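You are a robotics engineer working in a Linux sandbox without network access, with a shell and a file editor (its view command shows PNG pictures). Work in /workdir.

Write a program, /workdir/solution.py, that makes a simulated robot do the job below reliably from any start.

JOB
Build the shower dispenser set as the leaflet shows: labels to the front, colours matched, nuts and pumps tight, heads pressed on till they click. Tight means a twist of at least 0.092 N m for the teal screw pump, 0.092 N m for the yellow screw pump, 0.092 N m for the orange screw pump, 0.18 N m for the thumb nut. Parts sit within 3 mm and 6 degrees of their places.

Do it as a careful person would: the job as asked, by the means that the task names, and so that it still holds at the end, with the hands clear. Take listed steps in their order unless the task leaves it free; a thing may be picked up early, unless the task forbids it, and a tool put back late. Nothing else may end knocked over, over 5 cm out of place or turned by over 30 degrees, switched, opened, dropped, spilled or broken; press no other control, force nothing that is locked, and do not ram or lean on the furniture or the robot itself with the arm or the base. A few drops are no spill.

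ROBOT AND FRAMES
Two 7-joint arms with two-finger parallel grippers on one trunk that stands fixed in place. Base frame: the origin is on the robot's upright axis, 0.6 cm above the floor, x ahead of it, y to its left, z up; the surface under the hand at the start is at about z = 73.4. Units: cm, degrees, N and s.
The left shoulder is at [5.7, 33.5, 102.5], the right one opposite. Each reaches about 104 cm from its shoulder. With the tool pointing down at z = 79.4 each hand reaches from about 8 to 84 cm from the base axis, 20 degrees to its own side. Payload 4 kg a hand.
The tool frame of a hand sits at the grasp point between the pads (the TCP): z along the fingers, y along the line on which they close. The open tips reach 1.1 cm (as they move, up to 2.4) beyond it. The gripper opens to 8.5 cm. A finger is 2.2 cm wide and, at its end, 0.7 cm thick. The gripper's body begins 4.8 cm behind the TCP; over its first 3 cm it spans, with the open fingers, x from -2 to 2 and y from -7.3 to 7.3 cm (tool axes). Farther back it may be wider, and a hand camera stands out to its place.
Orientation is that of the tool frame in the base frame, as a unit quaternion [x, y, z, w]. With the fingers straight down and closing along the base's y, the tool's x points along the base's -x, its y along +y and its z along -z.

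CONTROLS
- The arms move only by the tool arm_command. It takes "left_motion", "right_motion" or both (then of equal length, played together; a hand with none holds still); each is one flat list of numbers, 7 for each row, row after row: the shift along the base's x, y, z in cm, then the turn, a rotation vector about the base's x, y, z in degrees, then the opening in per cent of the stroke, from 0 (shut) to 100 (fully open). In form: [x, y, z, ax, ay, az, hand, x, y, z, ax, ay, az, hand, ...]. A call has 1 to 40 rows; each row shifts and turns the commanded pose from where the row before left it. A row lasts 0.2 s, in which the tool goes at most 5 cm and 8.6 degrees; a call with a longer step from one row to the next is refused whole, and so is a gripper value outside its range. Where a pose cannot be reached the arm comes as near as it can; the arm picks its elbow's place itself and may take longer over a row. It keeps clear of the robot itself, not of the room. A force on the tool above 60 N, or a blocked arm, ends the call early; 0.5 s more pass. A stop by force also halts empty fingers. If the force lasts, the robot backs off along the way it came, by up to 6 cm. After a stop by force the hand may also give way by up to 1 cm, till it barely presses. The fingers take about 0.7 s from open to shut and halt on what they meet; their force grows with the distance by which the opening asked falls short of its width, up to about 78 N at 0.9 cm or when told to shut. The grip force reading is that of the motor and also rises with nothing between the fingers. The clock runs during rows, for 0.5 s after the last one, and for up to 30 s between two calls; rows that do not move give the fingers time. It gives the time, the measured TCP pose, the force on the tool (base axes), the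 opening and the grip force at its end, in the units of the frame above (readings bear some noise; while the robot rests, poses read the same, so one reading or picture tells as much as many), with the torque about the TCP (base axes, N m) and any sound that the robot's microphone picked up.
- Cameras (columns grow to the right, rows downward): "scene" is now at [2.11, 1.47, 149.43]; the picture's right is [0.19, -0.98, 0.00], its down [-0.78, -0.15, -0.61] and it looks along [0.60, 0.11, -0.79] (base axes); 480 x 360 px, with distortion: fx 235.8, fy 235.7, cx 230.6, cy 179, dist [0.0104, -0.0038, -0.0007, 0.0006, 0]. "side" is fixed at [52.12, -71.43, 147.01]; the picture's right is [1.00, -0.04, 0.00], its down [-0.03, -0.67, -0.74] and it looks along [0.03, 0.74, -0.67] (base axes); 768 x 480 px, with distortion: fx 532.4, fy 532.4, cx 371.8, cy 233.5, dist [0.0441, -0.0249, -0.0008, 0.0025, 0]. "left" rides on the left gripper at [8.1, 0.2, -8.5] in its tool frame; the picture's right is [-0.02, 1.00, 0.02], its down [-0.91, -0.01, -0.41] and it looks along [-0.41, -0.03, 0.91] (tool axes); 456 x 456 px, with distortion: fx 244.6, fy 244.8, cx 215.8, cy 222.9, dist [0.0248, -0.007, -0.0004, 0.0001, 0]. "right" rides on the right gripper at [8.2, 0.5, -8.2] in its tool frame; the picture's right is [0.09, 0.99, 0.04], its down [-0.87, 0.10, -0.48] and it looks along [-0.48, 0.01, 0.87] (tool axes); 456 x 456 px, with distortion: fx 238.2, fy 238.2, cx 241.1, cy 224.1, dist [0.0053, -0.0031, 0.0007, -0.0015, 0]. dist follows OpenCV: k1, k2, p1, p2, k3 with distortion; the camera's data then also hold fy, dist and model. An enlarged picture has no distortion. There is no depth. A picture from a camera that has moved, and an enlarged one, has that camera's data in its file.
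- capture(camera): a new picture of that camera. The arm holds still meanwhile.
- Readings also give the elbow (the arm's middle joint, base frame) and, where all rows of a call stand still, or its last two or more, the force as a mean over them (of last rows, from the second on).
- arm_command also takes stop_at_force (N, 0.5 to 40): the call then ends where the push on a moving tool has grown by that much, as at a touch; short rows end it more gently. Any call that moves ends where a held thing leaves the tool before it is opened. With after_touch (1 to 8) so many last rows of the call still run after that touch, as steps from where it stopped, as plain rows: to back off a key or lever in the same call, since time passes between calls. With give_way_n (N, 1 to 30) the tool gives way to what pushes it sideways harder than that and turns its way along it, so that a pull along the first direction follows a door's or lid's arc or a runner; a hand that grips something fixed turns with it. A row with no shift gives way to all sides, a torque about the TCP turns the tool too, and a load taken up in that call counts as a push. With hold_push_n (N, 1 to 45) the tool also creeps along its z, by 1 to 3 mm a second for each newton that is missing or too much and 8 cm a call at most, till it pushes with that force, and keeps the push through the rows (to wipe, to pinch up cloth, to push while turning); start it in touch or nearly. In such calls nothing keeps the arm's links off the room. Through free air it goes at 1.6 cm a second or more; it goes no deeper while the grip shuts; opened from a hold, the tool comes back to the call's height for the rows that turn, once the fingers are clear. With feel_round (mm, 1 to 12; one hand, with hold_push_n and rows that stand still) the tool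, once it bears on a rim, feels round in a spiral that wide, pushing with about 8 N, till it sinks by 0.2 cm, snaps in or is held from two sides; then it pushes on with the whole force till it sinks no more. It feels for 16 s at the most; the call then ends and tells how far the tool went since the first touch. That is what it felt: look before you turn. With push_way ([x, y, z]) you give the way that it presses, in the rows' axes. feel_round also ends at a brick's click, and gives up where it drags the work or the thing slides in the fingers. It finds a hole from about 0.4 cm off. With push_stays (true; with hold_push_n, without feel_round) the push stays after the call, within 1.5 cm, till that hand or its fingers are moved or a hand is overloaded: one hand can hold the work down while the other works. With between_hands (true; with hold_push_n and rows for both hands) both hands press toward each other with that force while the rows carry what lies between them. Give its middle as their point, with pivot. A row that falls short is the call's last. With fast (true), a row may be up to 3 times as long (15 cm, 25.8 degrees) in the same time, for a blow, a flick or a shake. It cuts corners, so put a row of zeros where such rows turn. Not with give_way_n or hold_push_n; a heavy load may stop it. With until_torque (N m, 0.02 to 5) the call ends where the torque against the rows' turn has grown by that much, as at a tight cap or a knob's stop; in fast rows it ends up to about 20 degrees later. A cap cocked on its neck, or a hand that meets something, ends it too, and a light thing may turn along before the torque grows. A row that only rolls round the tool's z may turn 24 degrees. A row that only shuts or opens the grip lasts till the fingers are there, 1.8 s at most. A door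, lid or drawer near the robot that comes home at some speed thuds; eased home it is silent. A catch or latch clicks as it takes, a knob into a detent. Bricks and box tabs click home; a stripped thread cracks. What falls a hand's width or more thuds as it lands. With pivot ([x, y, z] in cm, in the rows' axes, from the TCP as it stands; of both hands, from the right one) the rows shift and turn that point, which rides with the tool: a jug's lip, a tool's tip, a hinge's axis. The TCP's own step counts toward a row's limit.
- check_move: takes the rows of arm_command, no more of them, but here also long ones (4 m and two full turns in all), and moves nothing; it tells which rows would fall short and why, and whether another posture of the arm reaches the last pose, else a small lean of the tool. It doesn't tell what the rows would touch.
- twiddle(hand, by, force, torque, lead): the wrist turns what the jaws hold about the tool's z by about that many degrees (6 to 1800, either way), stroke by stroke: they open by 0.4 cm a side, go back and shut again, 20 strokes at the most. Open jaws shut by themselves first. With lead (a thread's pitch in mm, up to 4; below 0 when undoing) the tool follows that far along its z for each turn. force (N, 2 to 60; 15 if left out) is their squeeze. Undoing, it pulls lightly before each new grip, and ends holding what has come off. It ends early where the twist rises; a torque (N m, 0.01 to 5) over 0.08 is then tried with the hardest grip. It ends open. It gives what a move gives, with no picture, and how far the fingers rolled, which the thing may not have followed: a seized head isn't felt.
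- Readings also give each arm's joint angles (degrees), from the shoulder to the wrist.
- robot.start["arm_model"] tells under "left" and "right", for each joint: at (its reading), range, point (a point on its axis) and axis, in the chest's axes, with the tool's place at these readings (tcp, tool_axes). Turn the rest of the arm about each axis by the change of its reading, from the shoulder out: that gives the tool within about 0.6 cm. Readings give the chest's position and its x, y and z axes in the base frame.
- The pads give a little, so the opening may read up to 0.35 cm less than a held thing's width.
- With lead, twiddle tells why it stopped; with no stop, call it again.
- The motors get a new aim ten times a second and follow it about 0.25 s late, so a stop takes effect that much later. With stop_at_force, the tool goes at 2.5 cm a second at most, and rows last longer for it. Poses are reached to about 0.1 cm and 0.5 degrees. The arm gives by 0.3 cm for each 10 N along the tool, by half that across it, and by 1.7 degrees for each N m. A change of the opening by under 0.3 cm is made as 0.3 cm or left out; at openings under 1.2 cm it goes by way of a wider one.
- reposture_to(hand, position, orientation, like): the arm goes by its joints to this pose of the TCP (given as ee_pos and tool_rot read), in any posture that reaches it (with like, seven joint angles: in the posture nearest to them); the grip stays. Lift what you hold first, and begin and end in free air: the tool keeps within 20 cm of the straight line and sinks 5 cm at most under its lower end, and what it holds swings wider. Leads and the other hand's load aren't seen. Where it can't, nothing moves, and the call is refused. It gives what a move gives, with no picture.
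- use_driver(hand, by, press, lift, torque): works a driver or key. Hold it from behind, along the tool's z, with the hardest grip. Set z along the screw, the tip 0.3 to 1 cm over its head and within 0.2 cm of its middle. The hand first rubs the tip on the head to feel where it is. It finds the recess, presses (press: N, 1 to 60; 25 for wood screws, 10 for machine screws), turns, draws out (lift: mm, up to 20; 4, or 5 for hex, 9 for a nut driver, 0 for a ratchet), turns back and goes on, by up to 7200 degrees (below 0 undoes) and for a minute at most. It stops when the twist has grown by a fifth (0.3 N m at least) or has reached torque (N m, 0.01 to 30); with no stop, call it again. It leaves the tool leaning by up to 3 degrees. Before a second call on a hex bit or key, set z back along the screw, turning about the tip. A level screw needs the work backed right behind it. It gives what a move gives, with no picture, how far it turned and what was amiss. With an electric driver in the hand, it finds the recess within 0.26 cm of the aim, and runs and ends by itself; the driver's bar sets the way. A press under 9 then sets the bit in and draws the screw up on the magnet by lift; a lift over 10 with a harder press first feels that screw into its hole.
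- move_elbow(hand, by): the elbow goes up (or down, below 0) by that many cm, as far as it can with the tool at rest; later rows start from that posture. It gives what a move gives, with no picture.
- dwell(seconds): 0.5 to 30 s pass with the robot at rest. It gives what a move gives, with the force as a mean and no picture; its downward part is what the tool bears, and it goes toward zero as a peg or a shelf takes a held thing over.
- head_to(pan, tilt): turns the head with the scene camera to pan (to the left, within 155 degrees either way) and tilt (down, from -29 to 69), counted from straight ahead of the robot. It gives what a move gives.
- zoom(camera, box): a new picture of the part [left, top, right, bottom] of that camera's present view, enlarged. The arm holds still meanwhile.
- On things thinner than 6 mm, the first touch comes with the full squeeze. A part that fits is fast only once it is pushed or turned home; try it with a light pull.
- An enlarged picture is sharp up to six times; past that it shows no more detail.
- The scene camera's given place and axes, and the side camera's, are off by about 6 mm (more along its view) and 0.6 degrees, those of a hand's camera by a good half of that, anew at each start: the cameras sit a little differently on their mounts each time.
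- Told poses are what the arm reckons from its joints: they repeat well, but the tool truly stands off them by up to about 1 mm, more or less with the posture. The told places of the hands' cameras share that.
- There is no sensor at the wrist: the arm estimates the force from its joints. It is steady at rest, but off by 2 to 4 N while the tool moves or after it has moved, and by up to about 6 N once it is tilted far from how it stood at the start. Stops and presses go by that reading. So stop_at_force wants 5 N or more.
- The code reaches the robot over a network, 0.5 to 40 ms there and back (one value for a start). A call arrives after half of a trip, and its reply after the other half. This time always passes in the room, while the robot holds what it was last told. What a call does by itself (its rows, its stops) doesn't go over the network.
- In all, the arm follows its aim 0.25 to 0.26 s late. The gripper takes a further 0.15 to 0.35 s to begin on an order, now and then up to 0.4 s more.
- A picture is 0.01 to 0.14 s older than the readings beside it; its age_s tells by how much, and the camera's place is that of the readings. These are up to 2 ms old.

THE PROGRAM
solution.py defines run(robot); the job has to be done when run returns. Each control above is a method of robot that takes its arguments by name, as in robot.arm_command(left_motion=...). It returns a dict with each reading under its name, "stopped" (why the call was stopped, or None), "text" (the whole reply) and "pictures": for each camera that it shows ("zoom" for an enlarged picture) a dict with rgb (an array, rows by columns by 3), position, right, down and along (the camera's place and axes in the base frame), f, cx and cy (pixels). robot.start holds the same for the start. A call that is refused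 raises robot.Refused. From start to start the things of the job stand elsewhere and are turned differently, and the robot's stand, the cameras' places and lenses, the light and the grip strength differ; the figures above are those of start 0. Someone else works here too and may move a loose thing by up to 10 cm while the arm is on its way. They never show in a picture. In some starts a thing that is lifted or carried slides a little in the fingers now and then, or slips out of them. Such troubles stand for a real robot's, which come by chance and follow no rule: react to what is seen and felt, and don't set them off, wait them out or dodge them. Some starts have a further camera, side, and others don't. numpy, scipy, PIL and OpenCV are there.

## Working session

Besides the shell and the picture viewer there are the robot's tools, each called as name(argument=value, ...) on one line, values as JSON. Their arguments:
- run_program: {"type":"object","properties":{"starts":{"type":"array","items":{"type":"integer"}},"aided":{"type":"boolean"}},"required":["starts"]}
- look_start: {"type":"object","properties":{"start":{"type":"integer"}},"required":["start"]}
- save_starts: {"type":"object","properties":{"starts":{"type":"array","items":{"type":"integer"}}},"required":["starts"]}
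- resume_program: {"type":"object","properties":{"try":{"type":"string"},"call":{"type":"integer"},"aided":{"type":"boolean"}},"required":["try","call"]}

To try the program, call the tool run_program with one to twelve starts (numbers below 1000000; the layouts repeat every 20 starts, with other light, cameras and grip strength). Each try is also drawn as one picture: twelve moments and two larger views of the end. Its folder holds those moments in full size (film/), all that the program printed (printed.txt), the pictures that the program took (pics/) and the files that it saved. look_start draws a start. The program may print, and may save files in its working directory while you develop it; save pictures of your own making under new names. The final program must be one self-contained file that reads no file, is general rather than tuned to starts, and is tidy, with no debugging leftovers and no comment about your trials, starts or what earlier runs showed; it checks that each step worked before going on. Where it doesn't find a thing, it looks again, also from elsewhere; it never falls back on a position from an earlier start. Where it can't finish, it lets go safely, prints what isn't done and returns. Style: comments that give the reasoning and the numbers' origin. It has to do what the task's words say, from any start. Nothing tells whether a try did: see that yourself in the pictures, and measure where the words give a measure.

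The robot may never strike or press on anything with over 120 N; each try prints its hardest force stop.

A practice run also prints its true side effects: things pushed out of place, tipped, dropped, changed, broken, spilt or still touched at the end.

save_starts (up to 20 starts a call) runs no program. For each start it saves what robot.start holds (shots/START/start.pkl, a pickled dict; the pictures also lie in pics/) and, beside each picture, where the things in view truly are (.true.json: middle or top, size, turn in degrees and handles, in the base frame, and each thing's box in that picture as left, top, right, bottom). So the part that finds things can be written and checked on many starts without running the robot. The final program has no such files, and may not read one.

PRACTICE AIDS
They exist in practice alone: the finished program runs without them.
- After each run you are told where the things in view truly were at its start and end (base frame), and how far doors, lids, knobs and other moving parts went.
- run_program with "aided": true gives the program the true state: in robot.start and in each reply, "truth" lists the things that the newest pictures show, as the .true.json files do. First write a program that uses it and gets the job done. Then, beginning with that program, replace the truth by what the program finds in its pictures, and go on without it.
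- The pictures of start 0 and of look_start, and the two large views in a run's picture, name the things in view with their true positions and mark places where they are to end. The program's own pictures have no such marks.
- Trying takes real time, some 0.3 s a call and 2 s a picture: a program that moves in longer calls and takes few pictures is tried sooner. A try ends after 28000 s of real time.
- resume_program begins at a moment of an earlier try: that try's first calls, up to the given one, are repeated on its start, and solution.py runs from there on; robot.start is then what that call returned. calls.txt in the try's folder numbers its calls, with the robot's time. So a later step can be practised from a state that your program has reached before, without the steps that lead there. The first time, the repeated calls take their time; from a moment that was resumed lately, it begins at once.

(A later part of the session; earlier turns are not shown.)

run_program(starts=[1,2,6,8])

```text
start 1: the program ran to its end; ended at 1089 s after 861 calls; force stops 0; side effects: disp dish is still touched; picture: runs/017_start1/film.png
truly, at the start (base frame, cm): dispenser stand middle [49.0, 5.4, 79.3], turned 8.0 degrees; shampoo refill flask middle [30.9, 37.6, 78.9], turned -152.0 degrees; conditioner refill flask middle [28.2, 5.9, 78.9], turned 53.0 degrees; shower gel refill flask middle [70.6, 42.3, 78.9], turned 24.0 degrees; lock bar middle [40.3, 41.0, 74.3], turned -59.0 degrees; drip dish middle [41.2, 20.6, 73.9], turned -179.0 degrees; bamboo drip grid middle [31.0, -12.9, 73.9], turned 88.0 degrees; thumb nut middle [45.8, -15.7, 73.8], turned -103.0 degrees; thumb nut middle [38.4, -24.3, 73.8], turned 107.0 degrees; teal screw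 pump middle [59.2, -28.8, 80.9], turned -79.0 degrees; yellow screw pump middle [56.8, -22.7, 80.9], turned -179.0 degrees; orange screw pump middle [54.4, -16.7, 80.9], turned -104.0 degrees; teal pump head middle [48.0, -24.6, 74.2], turned -125.0 degrees; yellow pump head middle [39.7, -6.9, 74.2], turned -70.0 degrees; orange pump head middle [37.1, -15.9, 74.2], turned 52.0 degrees; pump rack middle [56.8, -22.7, 78.4], turned -68.0 degrees
truly, at the end (base frame, cm): dispenser stand middle [48.2, 8.3, 79.3], turned 8.0 degrees; shampoo refill flask middle [30.9, 37.6, 78.9], turned -152.0 degrees; conditioner refill flask middle [28.2, 5.9, 78.9], turned 53.0 degrees; shower gel refill flask middle [70.6, 42.3, 78.9], turned 24.0 degrees; lock bar middle [40.3, 41.0, 74.3], turned -59.0 degrees; drip dish middle [48.9, 5.5, 76.4], turned -172.0 degrees; bamboo drip grid middle [31.0, -12.9, 73.9], turned 88.0 degrees; thumb nut middle [45.8, -15.7, 73.8], turned -103.0 degrees; thumb nut middle [38.4, -24.3, 73.8], turned 107.0 degrees; teal screw pump middle [59.2, -28.8, 80.9], turned -79.0 degrees; yellow screw pump middle [56.8, -22.7, 80.9], turned -179.0 degrees; orange screw pump middle [54.4, -16.7, 80.9], turned -104.0 degrees; teal pump head middle [48.0, -24.6, 74.2], turned -125.0 degrees; yellow pump head middle [39.7, -6.9, 74.2], turned -70.0 degrees; orange pump head middle [37.1, -15.9, 74.2], turned 52.0 degrees; pump rack middle [56.8, -22.7, 78.4], turned -68.0 degrees
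FAILED Setback('the drip dish could not be fitted') ['drip dish: it does not go in', 'drip dish: it does not go in', 'drip dish: it does not go in', 'drip dish: it does not go in', 'drip dish: it does not go in', 'drip dish: it does not go in', 'drip dish: it does not go in']

start 2: the program ran to its end; ended at 479 s after 330 calls; force stops 0; side effects: none; picture: runs/017_start2/film.png
truly, at the start (base frame, cm): dispenser stand middle [54.9, 2.4, 80.1], turned 82.0 degrees; shampoo refill flask middle [72.8, 27.1, 79.7], turned -34.0 degrees; conditioner refill flask middle [71.6, 43.1, 79.7], turned -1.0 degrees; shower gel refill flask middle [41.0, 42.8, 79.7], turned -102.0 degrees; lock bar middle [34.1, 21.9, 76.1], turned 86.0 degrees; drip dish middle [38.9, -3.2, 75.0], turned -104.0 degrees; bamboo drip grid middle [43.7, 25.0, 75.0], turned 108.0 degrees; thumb nut middle [37.0, -17.8, 74.9], turned -96.0 degrees; thumb nut middle [35.6, -26.0, 74.9], turned -122.0 degrees; teal screw pump middle [60.6, -20.1, 81.6], turned 39.0 degrees; yellow screw pump middle [65.2, -31.6, 81.6], turned 5.0 degrees; orange screw pump middle [62.9, -25.8, 81.6], turned 146.0 degrees; teal pump head middle [51.3, -32.6, 75.3], turned -56.0 degrees; yellow pump head middle [50.5, -15.6, 75.3], turned -42.0 degrees; orange pump head middle [51.0, -22.5, 75.3], turned -117.0 degrees; lock bar rest middle [34.5, 21.4, 75.1], turned 98.0 degrees
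truly, at the end (base frame, cm): dispenser stand middle [54.3, 2.1, 80.1], turned 84.0 degrees; shampoo refill flask middle [51.0, -3.8, 80.7], turned 84.0 degrees; conditioner refill flask middle [51.5, 2.4, 80.7], turned 85.0 degrees; shower gel refill flask middle [41.0, 42.9, 79.7], turned -100.0 degrees; lock bar middle [34.1, 21.9, 76.1], turned 86.0 degrees; drip dish middle [57.3, 1.8, 76.0], turned -96.0 degrees; bamboo drip grid middle [57.2, 1.8, 76.4], turned 84.0 degrees; thumb nut middle [37.0, -17.8, 74.9], turned -96.0 degrees; thumb nut middle [35.6, -26.0, 74.9], turned -122.0 degrees; teal screw pump middle [60.6, -20.1, 81.6], turned 39.0 degrees; yellow screw pump middle [65.2, -31.6, 81.6], turned 5.0 degrees; orange screw pump middle [62.9, -25.8, 81.6], turned 146.0 degrees; teal pump head middle [51.3, -32.6, 75.3], turned -56.0 degrees; yellow pump head middle [50.5, -15.6, 75.3], turned -42.0 degrees; orange pump head middle [51.0, -22.5, 75.3], turned -117.0 degrees
FAILED Setback('the orange flask could not be fitted') ['orange flask: it does not go in']

start 6: the program did not end by itself; ended at 32 s after 24 calls; force stops 0; side effects: none; picture: runs/017_start6/film.png
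truly, at the start (base frame, cm): dispenser stand middle [48.2, 9.2, 79.6], turned -91.0 degrees; shampoo refill flask middle [62.4, 47.1, 79.3], turned 63.0 degrees; conditioner refill flask middle [63.9, 13.9, 79.3], turned 169.0 degrees; shower gel refill flask middle [56.7, 28.7, 79.3], turned 43.0 degrees; lock bar middle [46.0, 45.8, 74.8], turned -63.0 degrees; drip dish middle [32.2, 24.7, 74.4], turned 70.0 degrees; bamboo drip grid middle [29.5, -6.5, 74.4], turned 76.0 degrees; thumb nut middle [37.5, -4.8, 74.3], turned -99.0 degrees; thumb nut middle [37.9, -15.4, 74.3], turned -92.0 degrees; teal screw pump middle [57.5, -24.3, 81.2], turned -46.0 degrees; yellow screw pump middle [58.6, -11.6, 81.2], turned -32.0 degrees; orange screw pump middle [58.1, -18.0, 81.2], turned 59.0 degrees; teal pump head middle [43.3, -29.0, 74.6], turned -140.0 degrees; yellow pump head middle [49.9, -9.9, 74.6], turned -109.0 degrees; orange pump head middle [47.6, -18.0, 74.6], turned -49.0 degrees; pump rack middle [58.1, -18.0, 78.8], turned -95.0 degrees
truly, at the end (base frame, cm): dispenser stand middle [48.2, 9.2, 79.6], turned -91.0 degrees; shampoo refill flask middle [62.4, 47.1, 79.3], turned 63.0 degrees; conditioner refill flask middle [63.9, 13.9, 79.3], turned 169.0 degrees; shower gel refill flask middle [56.7, 28.7, 79.3], turned 43.0 degrees; lock bar middle [46.0, 45.8, 74.8], turned -63.0 degrees; drip dish middle [32.2, 24.7, 74.4], turned 70.0 degrees; bamboo drip grid middle [29.5, -6.5, 74.4], turned 76.0 degrees; thumb nut middle [37.5, -4.8, 74.3], turned -99.0 degrees; thumb nut middle [37.9, -15.4, 74.3], turned -92.0 degrees; teal screw pump middle [57.5, -24.3, 81.2], turned -46.0 degrees; yellow screw pump middle [58.6, -11.6, 81.2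], turned -32.0 degrees; orange screw pump middle [58.1, -18.0, 81.2], turned 59.0 degrees; teal pump head middle [43.3, -29.0, 74.6], turned -140.0 degrees; yellow pump head middle [49.9, -9.9, 74.6], turned -109.0 degrees; orange pump head middle [47.6, -18.0, 74.6], turned -49.0 degrees; leaflet middle [79.2, 11.8, 86.8], turned -97.0 degrees

start 8: the program did not end by itself; ended at 235 s after 146 calls; force stops 0; side effects: none; picture: runs/017_start8/film.png
truly, at the start (base frame, cm): dispenser stand middle [50.5, 12.8, 80.7], turned 16.0 degrees; shampoo refill flask middle [50.4, 32.1, 80.3], turned -121.0 degrees; conditioner refill flask middle [62.7, 41.1, 80.3], turned 14.0 degrees; shower gel refill flask middle [62.5, 26.8, 80.3], turned -34.0 degrees; lock bar middle [38.5, 37.2, 76.6], turned 78.0 degrees; drip dish middle [31.2, 2.3, 75.7], turned -99.0 degrees; bamboo drip grid middle [29.0, 21.4, 75.7], turned -93.0 degrees; thumb nut middle [40.5, -13.5, 75.6], turned -49.0 degrees; thumb nut middle [41.2, -1.3, 75.6], turned -61.0 degrees; teal screw pump middle [63.0, -20.4, 82.2], turned -123.0 degrees; yellow screw pump middle [59.6, -15.3, 82.2], turned -142.0 degrees; orange screw pump middle [56.3, -10.2, 82.2], turned 72.0 degrees; teal pump head middle [44.6, -22.2, 75.9], turned -74.0 degrees; yellow pump head middle [42.2, -7.6, 75.9], turned -62.0 degrees; orange pump head middle [33.4, -13.9, 75.9], turned -76.0 degrees; pump rack middle [59.6, -15.3, 79.9], turned -57.0 degrees
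truly, at the end (base frame, cm): dispenser stand middle [50.4, 13.0, 80.7], turned 16.0 degrees; shampoo refill flask middle [43.8, 14.0, 81.3], turned 15.0 degrees; conditioner refill flask middle [49.7, 15.7, 81.3], turned 15.0 degrees; shower gel refill flask middle [62.5, 26.8, 80.3], turned -34.0 degrees; lock bar middle [38.5, 37.2, 76.6], turned 78.0 degrees; drip dish middle [51.3, 10.2, 76.6], turned 16.0 degrees; bamboo drip grid middle [51.3, 10.3, 77.0], turned -164.0 degrees; thumb nut middle [40.5, -13.5, 75.6], turned -49.0 degrees; thumb nut middle [41.2, -1.3, 75.6], turned -61.0 degrees; teal screw pump middle [63.0, -20.4, 82.2], turned -123.0 degrees; yellow screw pump middle [59.6, -15.3, 82.2], turned -142.0 degrees; orange screw pump middle [56.3, -10.2, 82.2], turned 72.0 degrees; teal pump head middle [44.6, -22.2, 75.9], turned -74.0 degrees; yellow pump head middle [42.2, -7.6, 75.9], turned -62.0 degrees; orange pump head middle [33.4, -13.9, 75.9], turned -76.0 degrees; leaflet middle [79.2, 8.7, 88.2], turned -84.0 degrees
```

```bash
cd /workdir && cut -c1-260 runs/017_start1/log.txt | head -70; for s in 6 8; do echo == $s; tail -5 runs/017_start$s/log.txt | cut -c1-260; cat runs/017_start$s/printed.txt | tail -20; done; ls runs/017_start6
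```

```text
   fit001 calibrate q=0.81 d [-0.39  0.01  0.22  0.14 -0.34 -0.17] at [-0.39  0.01  0.22] yaw -0.2 size 1.000 0.2s
   fit002 calibrate q=0.86 d [ 0.42 -0.16 -0.32  0.42  0.08 -0.34] at [ 0.42 -0.16 -0.32] yaw -0.3 size 1.000 0.2s
   fit003 measure_stand q=0.62 d [ 0.31 -0.46 -1.09  0.    0.    0.01] at [49.03  5.34 72.91] yaw 7.8 size 1.062 0.9s
   fit004 measure_stand q=0.62 d [0. 0. 0. 0. 0. 0.] at [49.03  5.34 72.91] yaw 7.8 size 1.062 0.5s
survey fit005 ('teal', 'yellow', 'orange') missing [] doubtful ['orange pump', 'carton', 'teal pump', 'yellow pump', 'orange flask']
== saved ready call 24 t 33.7
plan drip dish left cost 0.0 w 0.3 lean 0  to [49.45  2.28 73.96] yaw 8 tilt 0
   fit006 look q=0.68 d [ 0.11 -0.04  0.    0.    0.   -0.08] at [41.33 20.63 72.88] yaw 0.8 size 1.062 0.2s
   fit007 look q=0.51 d [-0.29 -0.    0.    0.    0.   -0.07] at [41.03 20.63 72.88] yaw 0.7 size 1.062 0.1s
   fit008 see_load q=0.56 d [ 0.07  0.13 -0.09  0.84  1.52  1.34] at [-0.15 -2.18  3.03] yaw 0.5 size 1.062 0.1s
   fit009 <genexpr> q=0.73 d [ 0.33  0.09 -0.19 -0.89 -1.3  -0.52] at [ 0.19 -2.09  2.84] yaw 0.0 size 1.062 0.1s
   fit010 <genexpr> q=0.73 d [ 0.33  0.09 -0.19 -0.9  -1.31 -0.52] at [ 0.19 -2.09  2.84] yaw 0.0 size 1.062 0.2s
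   fit011 see_stand q=0.64 d [-0.16  0.03  0.    0.    0.    0.  ] at [48.87  5.38 72.91] yaw 7.8 size 1.062 0.1s
   fit012 see_stand q=0.62 d [-0.18  0.07  0.    0.    0.   -0.32] at [48.85  5.42 72.91] yaw 7.5 size 1.062 0.1s
   #44 t=73 arm_command {'stop_at_force': 6} l [49.39, 0.17, 77.15] F [-2.3, -0.6, 2.3] M [-0.03, -0.55, 0.11] w 0.27 62.4 stopped in row 8 (left hand): force
   #70 t=97 arm_command {'stop_at_force': 9} l [49.39, -0.28, 77.57] F [-2.1, 2.8, 1.5] M [-0.42, -0.43, 0.04] w 0.31 62.3 stopped in row 6 (left hand): force
   #75 t=102 arm_command {'stop_at_force': 9} l [49.41, 0.2, 77.13] F [0.0, 0.0, 2.5] M [-0.07, -0.25, -0.07] w 0.31 62.2 stopped in row 8 (left hand): force
   lower False [ 0.03 -0.04  0.32  0.05 -0.07 -0.11] [0.  0.  2.5]
   fit013 see_load q=0.73 d [ 0.    0.01 -0.01 -0.12  0.15 -0.03] at [ 0.19 -2.08  2.83] yaw -0.0 size 1.062 0.1s
   fit014 <genexpr> q=0.73 d [-0.    0.01 -0.01 -0.14 -0.08 -0.02] at [ 0.19 -2.07  2.82] yaw -0.0 size 1.062 0.1s
   fit015 <genexpr> q=0.73 d [-0.    0.01 -0.01 -0.15 -0.08 -0.02] at [ 0.19 -2.07  2.82] yaw -0.0 size 1.062 0.2s
   fit016 see_stand q=0.59 d [-0.01  0.01  0.    0.    0.    0.  ] at [48.86  5.39 72.91] yaw 7.8 size 1.062 0.1s
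   fit017 see_stand q=0.61 d [-0.03  0.05  0.    0.    0.   -0.33] at [48.84  5.43 72.91] yaw 7.4 size 1.062 0.1s
   #83 t=109 arm_command {'stop_at_force': 6} l [49.36, 0.18, 77.15] F [-0.9, -0.9, 1.9] M [0.1, -0.26, -0.08] w 0.27 63.3 stopped in row 7 (left hand): force
   #109 t=133 arm_command {'stop_at_force': 9} l [49.29, 0.16, 77.15] F [-0.7, 1.3, 2.9] M [0.02, -0.24, 0.12] w 0.31 62.3 stopped in row 5 (left hand): force
   lower False [ 0.02  0.05  0.35 -0.05 -0.24 -0.08] [-3.3 -4.8  6.8]
SETBACK   File "solution.py", line 1984, in _install     try: _inst(self,part,place)          ~~~~~^^^^^^^^^^^^^^^^^   File "solution.py", line 1836, in install     self.insert(arm, part, seat)     ~~~~~~~~~~~^^^^^^^^^^^^^^^^^   File "solution.py", line 1690, 
== saved sb1 call 115 t 139.0
drip dish: it does not go in
   fit018 see_load q=0.77 d [-0.   -0.    0.04 -0.38 -0.   -0.02] at [ 0.19 -2.08  2.87] yaw -0.0 size 1.062 0.1s
   fit019 <genexpr> q=0.78 d [ 0.   -0.01  0.02  0.05  0.14  0.04] at [ 0.19 -2.09  2.88] yaw 0.0 size 1.062 0.1s
   fit020 <genexpr> q=0.77 d [ 0.   -0.01  0.02  0.05  0.14  0.04] at [ 0.19 -2.09  2.88] yaw 0.0 size 1.062 0.2s
   fit021 measure_stand q=0.62 d [-0.38 -0.52  0.    0.    0.   -0.05] at [48.95  5.81 72.91] yaw 7.8 size 1.062 1.0s
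   fit022 measure_stand q=0.62 d [ 0.  0.  0.  0.  0. -0.] at [48.95  5.81 72.91] yaw 7.8 size 1.062 0.4s
survey fit023 ('teal', 'yellow', 'orange') missing [] doubtful ['drip dish', 'orange pump', 'carton', 'teal pump', 'yellow pump', 'orange flask']
inspect fit024 drip dish [41.15 21.26 72.88] yaw 0 tilt 0
plan drip dish left cost 0.0 w 0.3 lean 0  to [49.37  2.76 73.96] yaw 8 tilt 0
   fit025 look q=0.68 d [0.06 0.   0.   0.   0.   0.02] at [41.2  21.26 72.88] yaw 0.2 size 1.062 0.2s
   fit026 look q=0.50 d [-0.37  0.01  0.    0.    0.   -0.1 ] at [40.83 21.27 72.88] yaw 0.1 size 1.062 0.1s
   #155 t=217 arm_command {'stop_at_force': 7.0} l [40.8, 19.16, 76.02] F [-1.1, 0.2, 3.7] M [0.15, -0.2, -0.01] w 2.26 0.2 stopped in row 3 (left hand): force
   fit027 see_load q=0.55 d [ 0.02 -0.09 -0.11  1.11  1.42  0.2 ] at [-0.14 -2.17  3.03] yaw 0.6 size 1.062 0.1s
   fit028 <genexpr> q=0.72 d [ 0.33  0.1  -0.21 -0.81 -1.45 -0.59] at [ 0.19 -2.08  2.81] yaw -0.0 size 1.062 0.1s
   fit029 <genexpr> q=0.72 d [ 0.33  0.1  -0.22 -0.83 -1.47 -0.6 ] at [ 0.19 -2.08  2.81] yaw -0.0 size 1.062 0.2s
   fit030 see_stand q=0.57 d [-0.14  0.03  0.    0.    0.    0.  ] at [48.81  5.85 72.91] yaw 7.8 size 1.062 0.1s
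   fit031 see_stand q=0.56 d [-0.17  0.08  0.    0.    0.   -0.39] at [48.78  5.9  72.91] yaw 7.4 size 1.062 0.1s
   #171 t=234 arm_command {'stop_at_force': 6} l [49.32, 0.63, 77.14] F [-0.5, 0.8, 3.2] M [-0.13, -0.16, 0.11] w 0.31 62.1 stopped in row 7 (left hand): force
   #182 t=245 arm_command {'stop_at_force': 9} l [49.28, 0.72, 77.18] F [-0.1, -1.5, 1.6] M [0.03, -0.43, -0.02] w 0.31 62.3 stopped in row 6 (left hand): force
   lower False [ 0.03  0.19  0.36  0.17 -0.02  0.  ] [-3.3 -1.4  5.9]
   fit032 see_load q=0.72 d [-0.   -0.    0.02 -0.37 -0.04  0.01] at [ 0.19 -2.08  2.83] yaw -0.0 size 1.062 0.1s
   fit033 <genexpr> q=0.72 d [ 0.    0.    0.   -0.04  0.02  0.  ] at [ 0.19 -2.08  2.83] yaw -0.0 size 1.062 0.1s
   fit034 <genexpr> q=0.72 d [ 0.    0.    0.   -0.05  0.02  0.  ] at [ 0.19 -2.08  2.83] yaw -0.0 size 1.062 0.2s
   fit035 see_stand q=0.58 d [-0.05  0.22  0.    0.    0.    0.  ] at [48.76  6.07 72.91] yaw 7.8 size 1.062 0.1s
   fit036 see_stand q=0.61 d [-0.06  0.24  0.    0.    0.   -0.17] at [48.75  6.08 72.91] yaw 7.7 size 1.062 0.1s
   #211 t=271 arm_command {'stop_at_force': 6} l [49.23, 0.86, 77.16] F [-1.1, 1.1, 2.5] M [-0.12, -0.18, -0.05] w 0.31 62.3 stopped in row 7 (left hand): force
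   lower False [ 0.04  0.17  0.35  0.26  0.   -0.01] [-3.2 -0.7  8.3]
SETBACK   File "solution.py", line 1984, in _install     try: _inst(self,part,place)          ~~~~~^^^^^^^^^^^^^^^^^   File "solution.py", line 1836, in install     self.insert(arm, part, seat)     ~~~~~~~~~~~^^^^^^^^^^^^^^^^^   File "solution.py", line 1690, 
== saved sb2 call 243 t 300.8
drip dish: it does not go in
   fit037 see_load q=0.78 d [-0.   -0.    0.03 -0.23  0.08 -0.01] at [ 0.19 -2.08  2.86] yaw -0.0 size 1.062 0.1s
   fit038 <genexpr> q=0.78 d [ 0.   -0.01  0.02  0.11  0.12  0.03] at [ 0.19 -2.09  2.88] yaw 0.0 size 1.062 0.1s
   fit039 <genexpr> q=0.64 d [ 0.05 -0.01  0.5   0.02  0.   -0.05] at [ 0.24 -2.09  3.36] yaw -0.1 size 1.062 0.2s
   fit040 measure_stand q=0.64 d [-0.38 -0.53  0.    0.    0.    0.02] at [48.86  6.3  72.91] yaw 7.8 size 1.062 0.9s
   fit041 measure_stand q=0.64 d [-0.  0.  0.  0.  0.  0.] at [48.86  6.3  72.91] yaw 7.8 size 1.062 0.3s
survey fit042 ('teal', 'yellow', 'orange') missing [] doubtful ['drip dish', 'orange pump', 'carton', 'teal pump', 'yellow pump', 'orange flask']
inspect fit043 drip dish [41.01 21.52 72.88] yaw 180 tilt 0
plan drip dish left cost 0.0 w 0.3 lean 0  to [49.27  3.24 73.96] yaw -172 tilt 0
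   fit044 look q=0.71 d [ 0.03  0.02  0.    0.    0.   -0.02] at [41.03 21.54 72.88] yaw 179.7 size 1.062 0.2s
   fit045 look q=0.50 d [-0.3  -0.01  0.    0.    0.   -0.03] at [40.73 21.53 72.88] yaw 179.6 size 1.062 0.1s
   fit046 see_load q=0.60 d [ 0.19 -0.03 -0.12  1.04  1.39  0.4 ] at [ 0.16 -2.16  3.  ] yaw -179.5 size 1.062 0.1s
   fit047 <genexpr> q=0.72 d [-0.02  0.08 -0.18 -0.7  -1.27 -0.52] at [ 0.14 -2.07  2.82] yaw -180.0 size 1.062 0.1s
== 6
   fit001 calibrate q=0.87 d [-0.1  -0.33 -0.35 -0.17 -0.3   0.18] at [-0.1  -0.33 -0.35] yaw 0.2 size 1.000 0.3s
   fit002 calibrate q=0.92 d [ 0.21  0.   -0.35 -0.13 -0.23  0.1 ] at [ 0.21  0.   -0.35] yaw 0.1 size 1.000 0.2s
   fit003 measure_stand q=0.69 d [ 0.8   0.03 -0.37  0.    0.   -0.25] at [48.24  9.19 73.63] yaw -90.8 size 1.028 1.0s
   fit004 measure_stand q=0.69 d [-0.  0. -0.  0.  0. -0.] at [48.24  9.19 73.63] yaw -90.8 size 1.028 0.3s
== 8
   fit044 check q=0.70 d [-0.02 -0.02  0.07  0.1   0.06 -1.  ] at [49.67 15.72 75.92] yaw 14.7 size 0.989 0.3s
   votes [-0.   -0.26 -0.   -0.  ] [-0.0, 0.26, -0.0, -0.0]
   votes [ 0.4  0.  -0.  -0. ] [0.4, 0.0, -0.0, -0.0]
check yellow flask True [-0.02 -0.01  0.07] yaw -1 tilt 0
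== saved yellow_flask call 140 t 225.1
calls.txt
film
film.png
fit001.jpg
fit002.jpg
fit003.jpg
fit004.jpg
log.txt
pics
printed.txt
solution.py
start.pkl
```

```bash
cd /workdir && for s in 6 8; do echo == $s; tail -3 runs/017_start$s/calls.txt | cut -c1-200; wc runs/017_start$s/printed.txt; ls -la --time-style=full-iso runs/017_start$s | tail -8; done; free -m; cat /sys/fs/cgroup/memory.max /sys/fs/cgroup/memory.peak /sys/fs/cgroup/memory.events 2>/dev/null; ulimit -a | head -20; dmesg 2>/dev/null | tail
```

```text
== 6
22 31.8 s arm_command
23 31.8 s zoom
24 31.9 s zoom
0 0 0 runs/017_start6/printed.txt
-rw-r--r--  1 agent agent  329381 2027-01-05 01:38:57.034821940 +0000 fit002.jpg
-rw-r--r--  1 agent agent 1036265 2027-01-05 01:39:39.822823504 +0000 fit003.jpg
-rw-r--r--  1 agent agent 1036248 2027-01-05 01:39:40.234823519 +0000 fit004.jpg
-rw-r--r--  1 agent agent     456 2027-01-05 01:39:40.162823516 +0000 log.txt
drwxr-xr-x  2 agent agent    4096 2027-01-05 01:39:38.766940265 +0000 pics
-rw-r--r--  1 agent agent       0 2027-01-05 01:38:52.132941375 +0000 printed.txt
-rw-r--r--  1 agent agent  101259 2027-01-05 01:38:51.771870937 +0000 solution.py
-rw-r--r--  1 agent agent 2877481 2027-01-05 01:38:52.602821778 +0000 start.pkl
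== 8
144 232.0 s zoom
145 234.5 s arm_command
146 234.6 s zoom
0 0 0 runs/017_start8/printed.txt
-rw-r--r--  1 agent agent       0 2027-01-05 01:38:52.393068320 +0000 printed.txt
-rw-r--r--  1 agent agent  101259 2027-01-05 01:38:52.087652458 +0000 solution.py
-rw-r--r--  1 agent agent 2877469 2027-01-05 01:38:52.857025332 +0000 start.pkl
-rw-r--r--  1 agent agent    9069 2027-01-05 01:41:28.428045959 +0000 state_bamboo_grid.pkl
-rw-r--r--  1 agent agent    8796 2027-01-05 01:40:50.045169537 +0000 state_drip_dish.pkl
-rw-r--r--  1 agent agent    8415 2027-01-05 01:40:05.537926320 +0000 state_ready.pkl
-rw-r--r--  1 agent agent    9343 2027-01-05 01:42:24.051693844 +0000 state_teal_flask.pkl
-rw-r--r--  1 agent agent    9403 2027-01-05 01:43:09.996135215 +0000 state_yellow_flask.pkl
               total        used        free      shared  buff/cache   available
Mem:            3983         340        3675          13         182        3643
Swap:              0           0           0
real-time non-blocking time  (microseconds, -R) unlimited
core file size              (blocks, -c) 0
data seg size               (kbytes, -d) unlimited
scheduling priority                 (-e) 0
file size                   (blocks, -f) unlimited
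pending signals                     (-i) 15845
max locked memory           (kbytes, -l) 8192
max memory size             (kbytes, -m) unlimited
open files                          (-n) 20000
pipe size                (512 bytes, -p) 8
POSIX message queues         (bytes, -q) 819200
real-time priority                  (-r) 0
stack size                  (kbytes, -s) 8192
cpu time                   (seconds, -t) unlimited
max user processes                  (-u) 15845
virtual memory              (kbytes, -v) unlimited
file locks                          (-x) unlimited
```

```bash
cd /workdir && cat src/c_edges.py
```

```text
# ---------------------------------------------------------------- edge models

class Shape:
    """A thing in its own frame: points on its edges, and solids that hide what lies behind them."""

    def __init__(self, core=None):
        self.core = core                        # points that show the thing's own colour
        self.samples = np.zeros((0, 11))        # place, direction, outward way, rounding, weight
        self.boxes, self.drums = [], []

    def _add(self, places, ways, weight, rounding=0.0, outward=(0, 0, 0)):
        count = len(places)
        for side in {rounding, -rounding}:
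            columns = [places, np.broadcast_to(ways, (count, 3)), np.broadcast_to(outward, (count, 3)),
                       np.full((count, 1), side), np.full((count, 1), weight)]
            self.samples = np.vstack([self.samples, np.hstack(columns)])

    def line(self, a, b, count, weight=1.0, rounding=0.0, outward=(0, 0, 0)):
        """A straight edge. With a rounding, a to b is the axis of a rod whose outline is meant."""
        a, b = np.array(a, float), np.array(b, float)
        places = a + np.outer((np.arange(count) + 0.7) / (count + 0.4), b - a)
        self._add(places, unit(b - a), weight, rounding, unit(np.array(outward, float)))

    def frame(self, half_x, half_y, z, counts, at=(0, 0), weight=1.0, rounding=0.0, facing=1):
        """Four level edges; rounded ones belong to the top (facing 1) or the foot (-1) of a block."""
        half_x, half_y, z = half_x - rounding, half_y - rounding, z - facing * rounding
        x, y = at
        for s in (-1, 1):
            self.line((x - half_x, y + s * half_y, z), (x + half_x, y + s * half_y, z), counts[0],
                      weight, rounding, (0, s, facing))
            self.line((x + s * half_x, y - half_y, z), (x + s * half_x, y + half_y, z), counts[1],
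                      weight, rounding, (s, 0, facing))

    def ring(self, radius, z, count, at=(0, 0), weight=1.0):
        angles = 2 * np.pi * np.arange(count) / count
        spokes = np.stack([np.cos(angles), np.sin(angles), 0 * angles], 1)
        self._add(spokes * radius + [*at, z], np.cross(UP, spokes), weight)

    def box(self, half_x, half_y, foot, top, at=(0, 0)):
        self.boxes.append(np.array([[at[0] - half_x, at[1] - half_y, foot], [at[0] + half_x, at[1] + half_y, top]]))

    def drum(self, radius, foot, top, count, at=(0, 0), weight=1.0):
        """An upright cylinder: a solid, and its two flanks as edges."""
        self.drums.append((np.array(at, float), radius, foot, top))
        self.line((*at, foot), (*at, top), count, weight, radius)

    def holding(self, other, place):
        """This shape with the solids of another one added at a place."""
        shape = Shape(self.core)
        shape.samples = self.samples
        shape.boxes = self.boxes + [box + place for box in other.boxes]
        shape.drums = self.drums + [(at + place[:2], radius, foot + place[2], top + place[2])
                                    for at, radius, foot, top in other.drums]
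        return shape

    def hides(self, points, eye, swell=-0.03):
        """Which points have one of the solids, grown by `swell`, between them and the eye."""
        ray = eye - points
        ray[np.abs(ray) < 1e-9] = 1e-9
        hidden = np.zeros(len(points), bool)

        def crosses(low, high):
            a, b = (low - swell - points) / ray, (high + swell - points) / ray
            return np.maximum(np.minimum(a, b).max(1), 0) < np.minimum(np.maximum(a, b).min(1), 1)

        if not (self.boxes or self.drums) or not crosses(*self.corners[[0, -1]]).any():
            return hidden
        for low, high in self.boxes:
            hidden |= crosses(low, high)
        for at, radius, foot, top in self.drums:
            off, flat = points[:, :2] - at, (ray[:, :2] ** 2).sum(1)
            nearest = -(off * ray[:, :2]).sum(1) / flat
            half = np.sqrt(np.maximum(nearest ** 2 - ((off ** 2).sum(1) - (radius + swell) ** 2) / flat, 0))
            a, b = (foot - swell - points[:, 2]) / ray[:, 2], (top + swell - points[:, 2]) / ray[:, 2]
            enter = np.maximum(np.maximum(nearest - half, np.minimum(a, b)), 0)
            hidden |= enter < np.minimum(np.minimum(nearest + half, np.maximum(a, b)), 1)
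        return hidden

    def distance(self, points):
        """From each point to the nearest solid, below 0 inside one."""
        beyond = [np.maximum(low - points, points - high) for low, high in self.boxes]
        beyond += [np.stack([norm(points[:, :2] - at) - radius, foot - points[:, 2], points[:, 2] - top], 1)
                   for at, radius, foot, top in self.drums]
        beyond = np.array(beyond)
        return (norm(np.maximum(beyond, 0)) + np.minimum(beyond.max(2), 0)).min(0)

    def corners(self):
        """The corners of the box round all solids."""
        ends = np.vstack(self.boxes + [[[*(at - radius), foot], [*(at + radius), top]] for at, radius, foot, top in self.drums])
        return np.array(list(itertools.product(*zip(ends.min(0), ends.max(0)))))

    def outline(self, eye):
        """Places, directions and weights of the edges as seen from the eye; hidden ones weigh nothing."""
        places, ways, outward = self.samples[:, 0:3], self.samples[:, 3:6], self.samples[:, 6:9]
        rounding, weights = self.samples[:, 9:10], self.samples[:, 10]
        offset = rounding * unit(np.cross(ways, eye - places))
        outermost = (offset * outward).sum(1) >= 0.7 * norm(offset) * norm(outward)
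        places = places + offset
        return places, ways, weights * (outermost & ~self.hides(places, eye))


class Body:
    """A shape at a pose and a size."""

    def __init__(self, shape, pose, size=1.0):
        self.shape, self.pose, self.size = shape, pose, size

    def __call__(self, points):
        return self.pose(np.asarray(points, float) * self.size)

    def local(self, points):
        return self.pose.inv()(points) / self.size

    def at(self, pose):
        return Body(self.shape, pose, self.size)

    @property
    def corners(self):
        return self(self.shape.corners)

    def distance(self, points):
        return self.shape.distance(self.local(points)) * self.size

    @property
    def middle(self):
        return self(self.shape.core.mean(0))

    @property
    def foot(self):
        """The height of its lowest point."""
        edges = self.shape.samples
        level = norm((edges[:, 3:6] @ self.pose.R.T)[:, :2])
        return (self(edges[:, :3])[:, 2] - self.size * abs(edges[:, 9]) * level).min()

    def around(self, margin):
        return np.vstack([self.corners + margin * way for way in np.vstack([np.eye(3), -np.eye(3)])])

    def put_on(self, z):
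        return self.at(self.pose.raised(z - self.foot))

    def hides(self, points, eye, swell):
        return self.shape.hides(self.local(points), self.local(eye), swell)

    def trace(self, view):
        """The edges in a view: places, pixels, normals in the picture and weights (0 where hidden)."""
        places, ways, weights = self.shape.outline(self.local(view.pose.p))
        places = self(places)
        pixels = view.project(places)
        along = unit(view.project(places + 0.01 * ways @ self.pose.R.T) - pixels)
        weights[weights > 0] *= view.shows(places[weights > 0])
        return places, pixels, along[:, ::-1] * [1, -1], weights


def sample(image, pixels):
    """Values of an image at an array of pixel places, 0 outside it."""
    flat = np.asarray(pixels, np.float32).reshape(-1, 2)
    count = len(flat)
    rows = np.resize(flat, (count // 1024 + 1, 1024, 2))        # remap wants a map of modest sides
    values = cv2.remap(image, rows, None, cv2.INTER_LINEAR)
    return values.reshape(-1, *image.shape[2:])[:count].reshape(pixels.shape[:-1] + image.shape[2:])


class Edges:
    """Colour gradients of a picture, with the level below which they are only grain."""

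    def __init__(self, rgb):
        smooth = cv2.GaussianBlur(rgb.astype(np.float32), (0, 0), 0.8)
        self.dx = cv2.Sobel(smooth, cv2.CV_32F, 1, 0, scale=1 / 8)
        self.dy = cv2.Sobel(smooth, cv2.CV_32F, 0, 1, scale=1 / 8)
        self.grain = 1.0 + 1.5 * float(np.median(norm(self.dx[::4, ::4])))
        self.fields = {}

    def nearest(self, pixels, normals, reach):
        """Along each normal: the way to the likeliest edge within reach, and its clearness (0 to 1)."""
        steps = np.arange(-np.ceil(reach) - 1, np.ceil(reach) + 2)
        along = normals[:, ::-1] * [1, -1]
        spots = (pixels[:, None, None] + steps[:, None, None] * normals[:, None, None]
                 + np.array([-2.0, 0, 2.0])[:, None] * along[:, None, None])
        dx, dy = sample(self.dx, spots).mean(2), sample(self.dy, spots).mean(2)
        across = norm(dx * normals[:, None, :1] + dy * normals[:, None, 1:])
        askew = norm(dx * along[:, None, :1] + dy * along[:, None, 1:])[:, 1:-1]
        before, peak, after = across[:, :-2], across[:, 1:-1], across[:, 2:]
        clear = peak ** 2 / (peak ** 2 + (1.5 * self.grain) ** 2) * ((peak >= before) & (peak > after))
        # A sharpened picture rings beside strong edges, so much weaker neighbours count for less.
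        clear *= (askew < 0.5 * peak) * np.minimum(1, 3 * peak / (peak.max(1, keepdims=True) + 1e-6))
        best = np.argmax(clear * np.exp(-(steps[1:-1] / reach) ** 2), 1)
        rows = np.arange(len(best))
        a, b, c = before[rows, best], peak[rows, best], after[rows, best]
        return steps[best + 1] + np.clip((c - a) / np.maximum(2 * (2 * b - a - c), 1e-6), -1, 1), clear[rows, best]

    def field(self, blur):
        """Thin edges as vectors at twice their angle, spread by `blur` pixels and at most 1 long."""
        if 0 not in self.fields:
            xx, yy, xy = (self.dx ** 2).sum(2), (self.dy ** 2).sum(2), (self.dx * self.dy).sum(2)
            doubled = np.dstack([xx - yy, 2 * xy])
            power = norm(doubled)
            angle = np.arctan2(doubled[..., 1], doubled[..., 0]) / 2
            here = np.dstack(np.meshgrid(*map(np.arange, power.shape[::-1])))
            normal = np.dstack([np.cos(angle), np.sin(angle)])
            ridge = (power >= sample(power, here + normal)) & (power > sample(power, here - normal))
            self.fields[0] = (doubled * (ridge / (power + (2 * self.grain) ** 2))[..., None]).astype(np.float32)
        blur = round(max(blur, 1.0), 1)
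        if blur not in self.fields:
            spread = cv2.GaussianBlur(self.fields[0], (0, 0), blur) * np.float32(blur * 2.5)
            self.fields[blur] = spread / np.maximum(norm(spread), 1)[..., None]
        return self.fields[blur]


# ---------------------------------------------------------------- fitting a body to pictures
#
# A "doubt" lists how far off a first guess may be: shifts along x, y, z (cm), turns about
# x, y, z (degrees) and the size (a fraction). A zero keeps that figure as it is.

def changed(body, change, pivot):
    return Body(body.shape, body.pose.turned(change[3:6], pivot).moved(change[:3]), body.size * (1 + change[6]))


def pixels_per_cm(view, places):
    return view.f / max(float(np.median((places - view.pose.p) @ view.pose.R[:, 2])), 1.0)


def match(body, view, changes, pivot, blur, paint=None, most=160):
    """How well the body, changed in each of these ways, lies on edges (and on its own colour)."""
    places, _, normals, weights = body.trace(view)
    chosen = np.flatnonzero(weights)
    if len(chosen) < 8:
        return np.zeros(len(changes))
    chosen = chosen[np.linspace(0, len(chosen) - 1, min(most, len(chosen))).astype(int)]
    turns = Rotation.from_rotvec(changes[:, 3:6], degrees=True).as_matrix().transpose(0, 2, 1)

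    def spots(points):
        grown = (points - body.pose.p) * (1 + changes[:, 6, None, None]) + body.pose.p
        return view.project((grown - pivot) @ turns + pivot + changes[:, None, :3])

    x, y = normals[chosen].T
    field = sample(view.edges.field(blur * pixels_per_cm(view, places[chosen])), spots(places[chosen]))
    agreement = np.maximum(field[..., 0] * (x * x - y * y) + field[..., 1] * 2 * x * y, 0)
    score = agreement @ weights[chosen] / weights[chosen].sum()
    if paint:
        score = (score + sample(view.paints[paint], spots(body(body.shape.core))).mean(1)) / 2
    return score


def search(body, views, doubt, pivot, paint, count=1200):
    """The best few poses within the doubt: random tries, narrowed round the best as the blur shrinks."""
    radius = np.percentile(norm(body(body.shape.samples[:, :3]) - pivot), 80)
    lever = np.array([1, 1, 1, *[np.radians(radius)] * 3, radius])      # cm that a unit of each change moves an edge
    finest = 1.2 / max(pixels_per_cm(view, body.pose.p[None]) for view in views)
    blur = max((doubt * lever).max() / 7, finest)
    random = np.random.default_rng(0)
    changes = np.vstack([np.zeros(7), random.uniform(-1, 1, (2 * count, 7)) * doubt])
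    for _ in range(2 + int(np.log(blur / finest) / np.log(1.6) + 0.99)):
        scores = sum(match(body, view, changes, pivot, max(blur, finest), paint) for view in views)
        best = []
        for change in changes[np.argsort(-scores)[:300]]:
            if len(best) < 12 and all(norm((change - other) * lever) > blur for other in best):
                best.append(change)
        steps = random.normal(size=(count, 7)) * np.minimum(doubt / 2, blur / lever) * random.uniform(0.3, 1.3, (count, 1))
        changes = np.clip(np.vstack([best, np.resize(best, (count, 7)) + steps]), -1.3 * doubt, 1.3 * doubt)
        blur = max(blur / 1.6, 0.7 * finest)
    distinct = [change for change in best if norm((change - best[0]) * lever) > 2.5 * finest]
    return best[:1] + distinct[:2]


def polish(body, views, doubt, pivot, change):
    """Robust least squares on the nearest edges. Returns the body and the share of its edges found."""
    free = doubt > 0
    for reach in (4, 3, 2, 2):
        now = changed(body, change, pivot)
        rows, misses, trust, total = [], [], [], 0.0
        for view in views:
            places, pixels, normals, weights = now.trace(view)
            places, pixels, normals, weights = (a[weights > 0] for a in (places, pixels, normals, weights))
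            if len(places) < 8:
                continue
            miss, clear = view.edges.nearest(pixels, normals, reach)
            slant = -((pixels - view.centre) * normals).sum(1, keepdims=True)
            depth = (places - view.pose.p) @ view.pose.R[:, 2:]
            pull = np.hstack([view.f * normals, slant]) @ view.pose.R.T / depth
            # One unit of misfit: a pixel, or the 0.02 cm to which models and arm poses are good.
            unit_miss = max(1.0, 0.02 * pixels_per_cm(view, places))
            rows.append(np.hstack([pull, np.radians(np.cross(places - pivot - change[:3], pull)),
                                   (pull * (places - now.pose.p)).sum(1, keepdims=True)])[:, free] / unit_miss)
            misses.append(miss / unit_miss)
            trust.append(weights * clear)
            total += weights.sum()
        if not rows:
            return body, 0.0
        rows, misses, trust = np.vstack(rows), np.concatenate(misses), np.concatenate(trust)
        prior = 1 / doubt[free] ** 2
        step = np.zeros(free.sum())
        for _ in range(6):
            weights = trust / (1 + ((misses - rows @ step) / (0.6 * reach)) ** 2) ** 2
            step = np.linalg.solve(rows.T @ (rows * weights[:, None]) + np.diag(prior),
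                                   rows.T @ (weights * misses) - prior * change[free])
        change = change.copy()
        change[free] += step
    return changed(body, change, pivot), float(weights.sum() / total)


def align(body, views, doubt, pivot=None, paint=None):
    """Fit a body to the views. Returns it with the share of its edges that were found."""
    doubt = np.array(doubt, float)
    pivot = body.pose.p if pivot is None else np.asarray(pivot, float)
    return max((polish(body, views, doubt, pivot, change) for change in search(body, views, doubt, pivot, paint)),
               key=lambda fitted: fitted[1])
```

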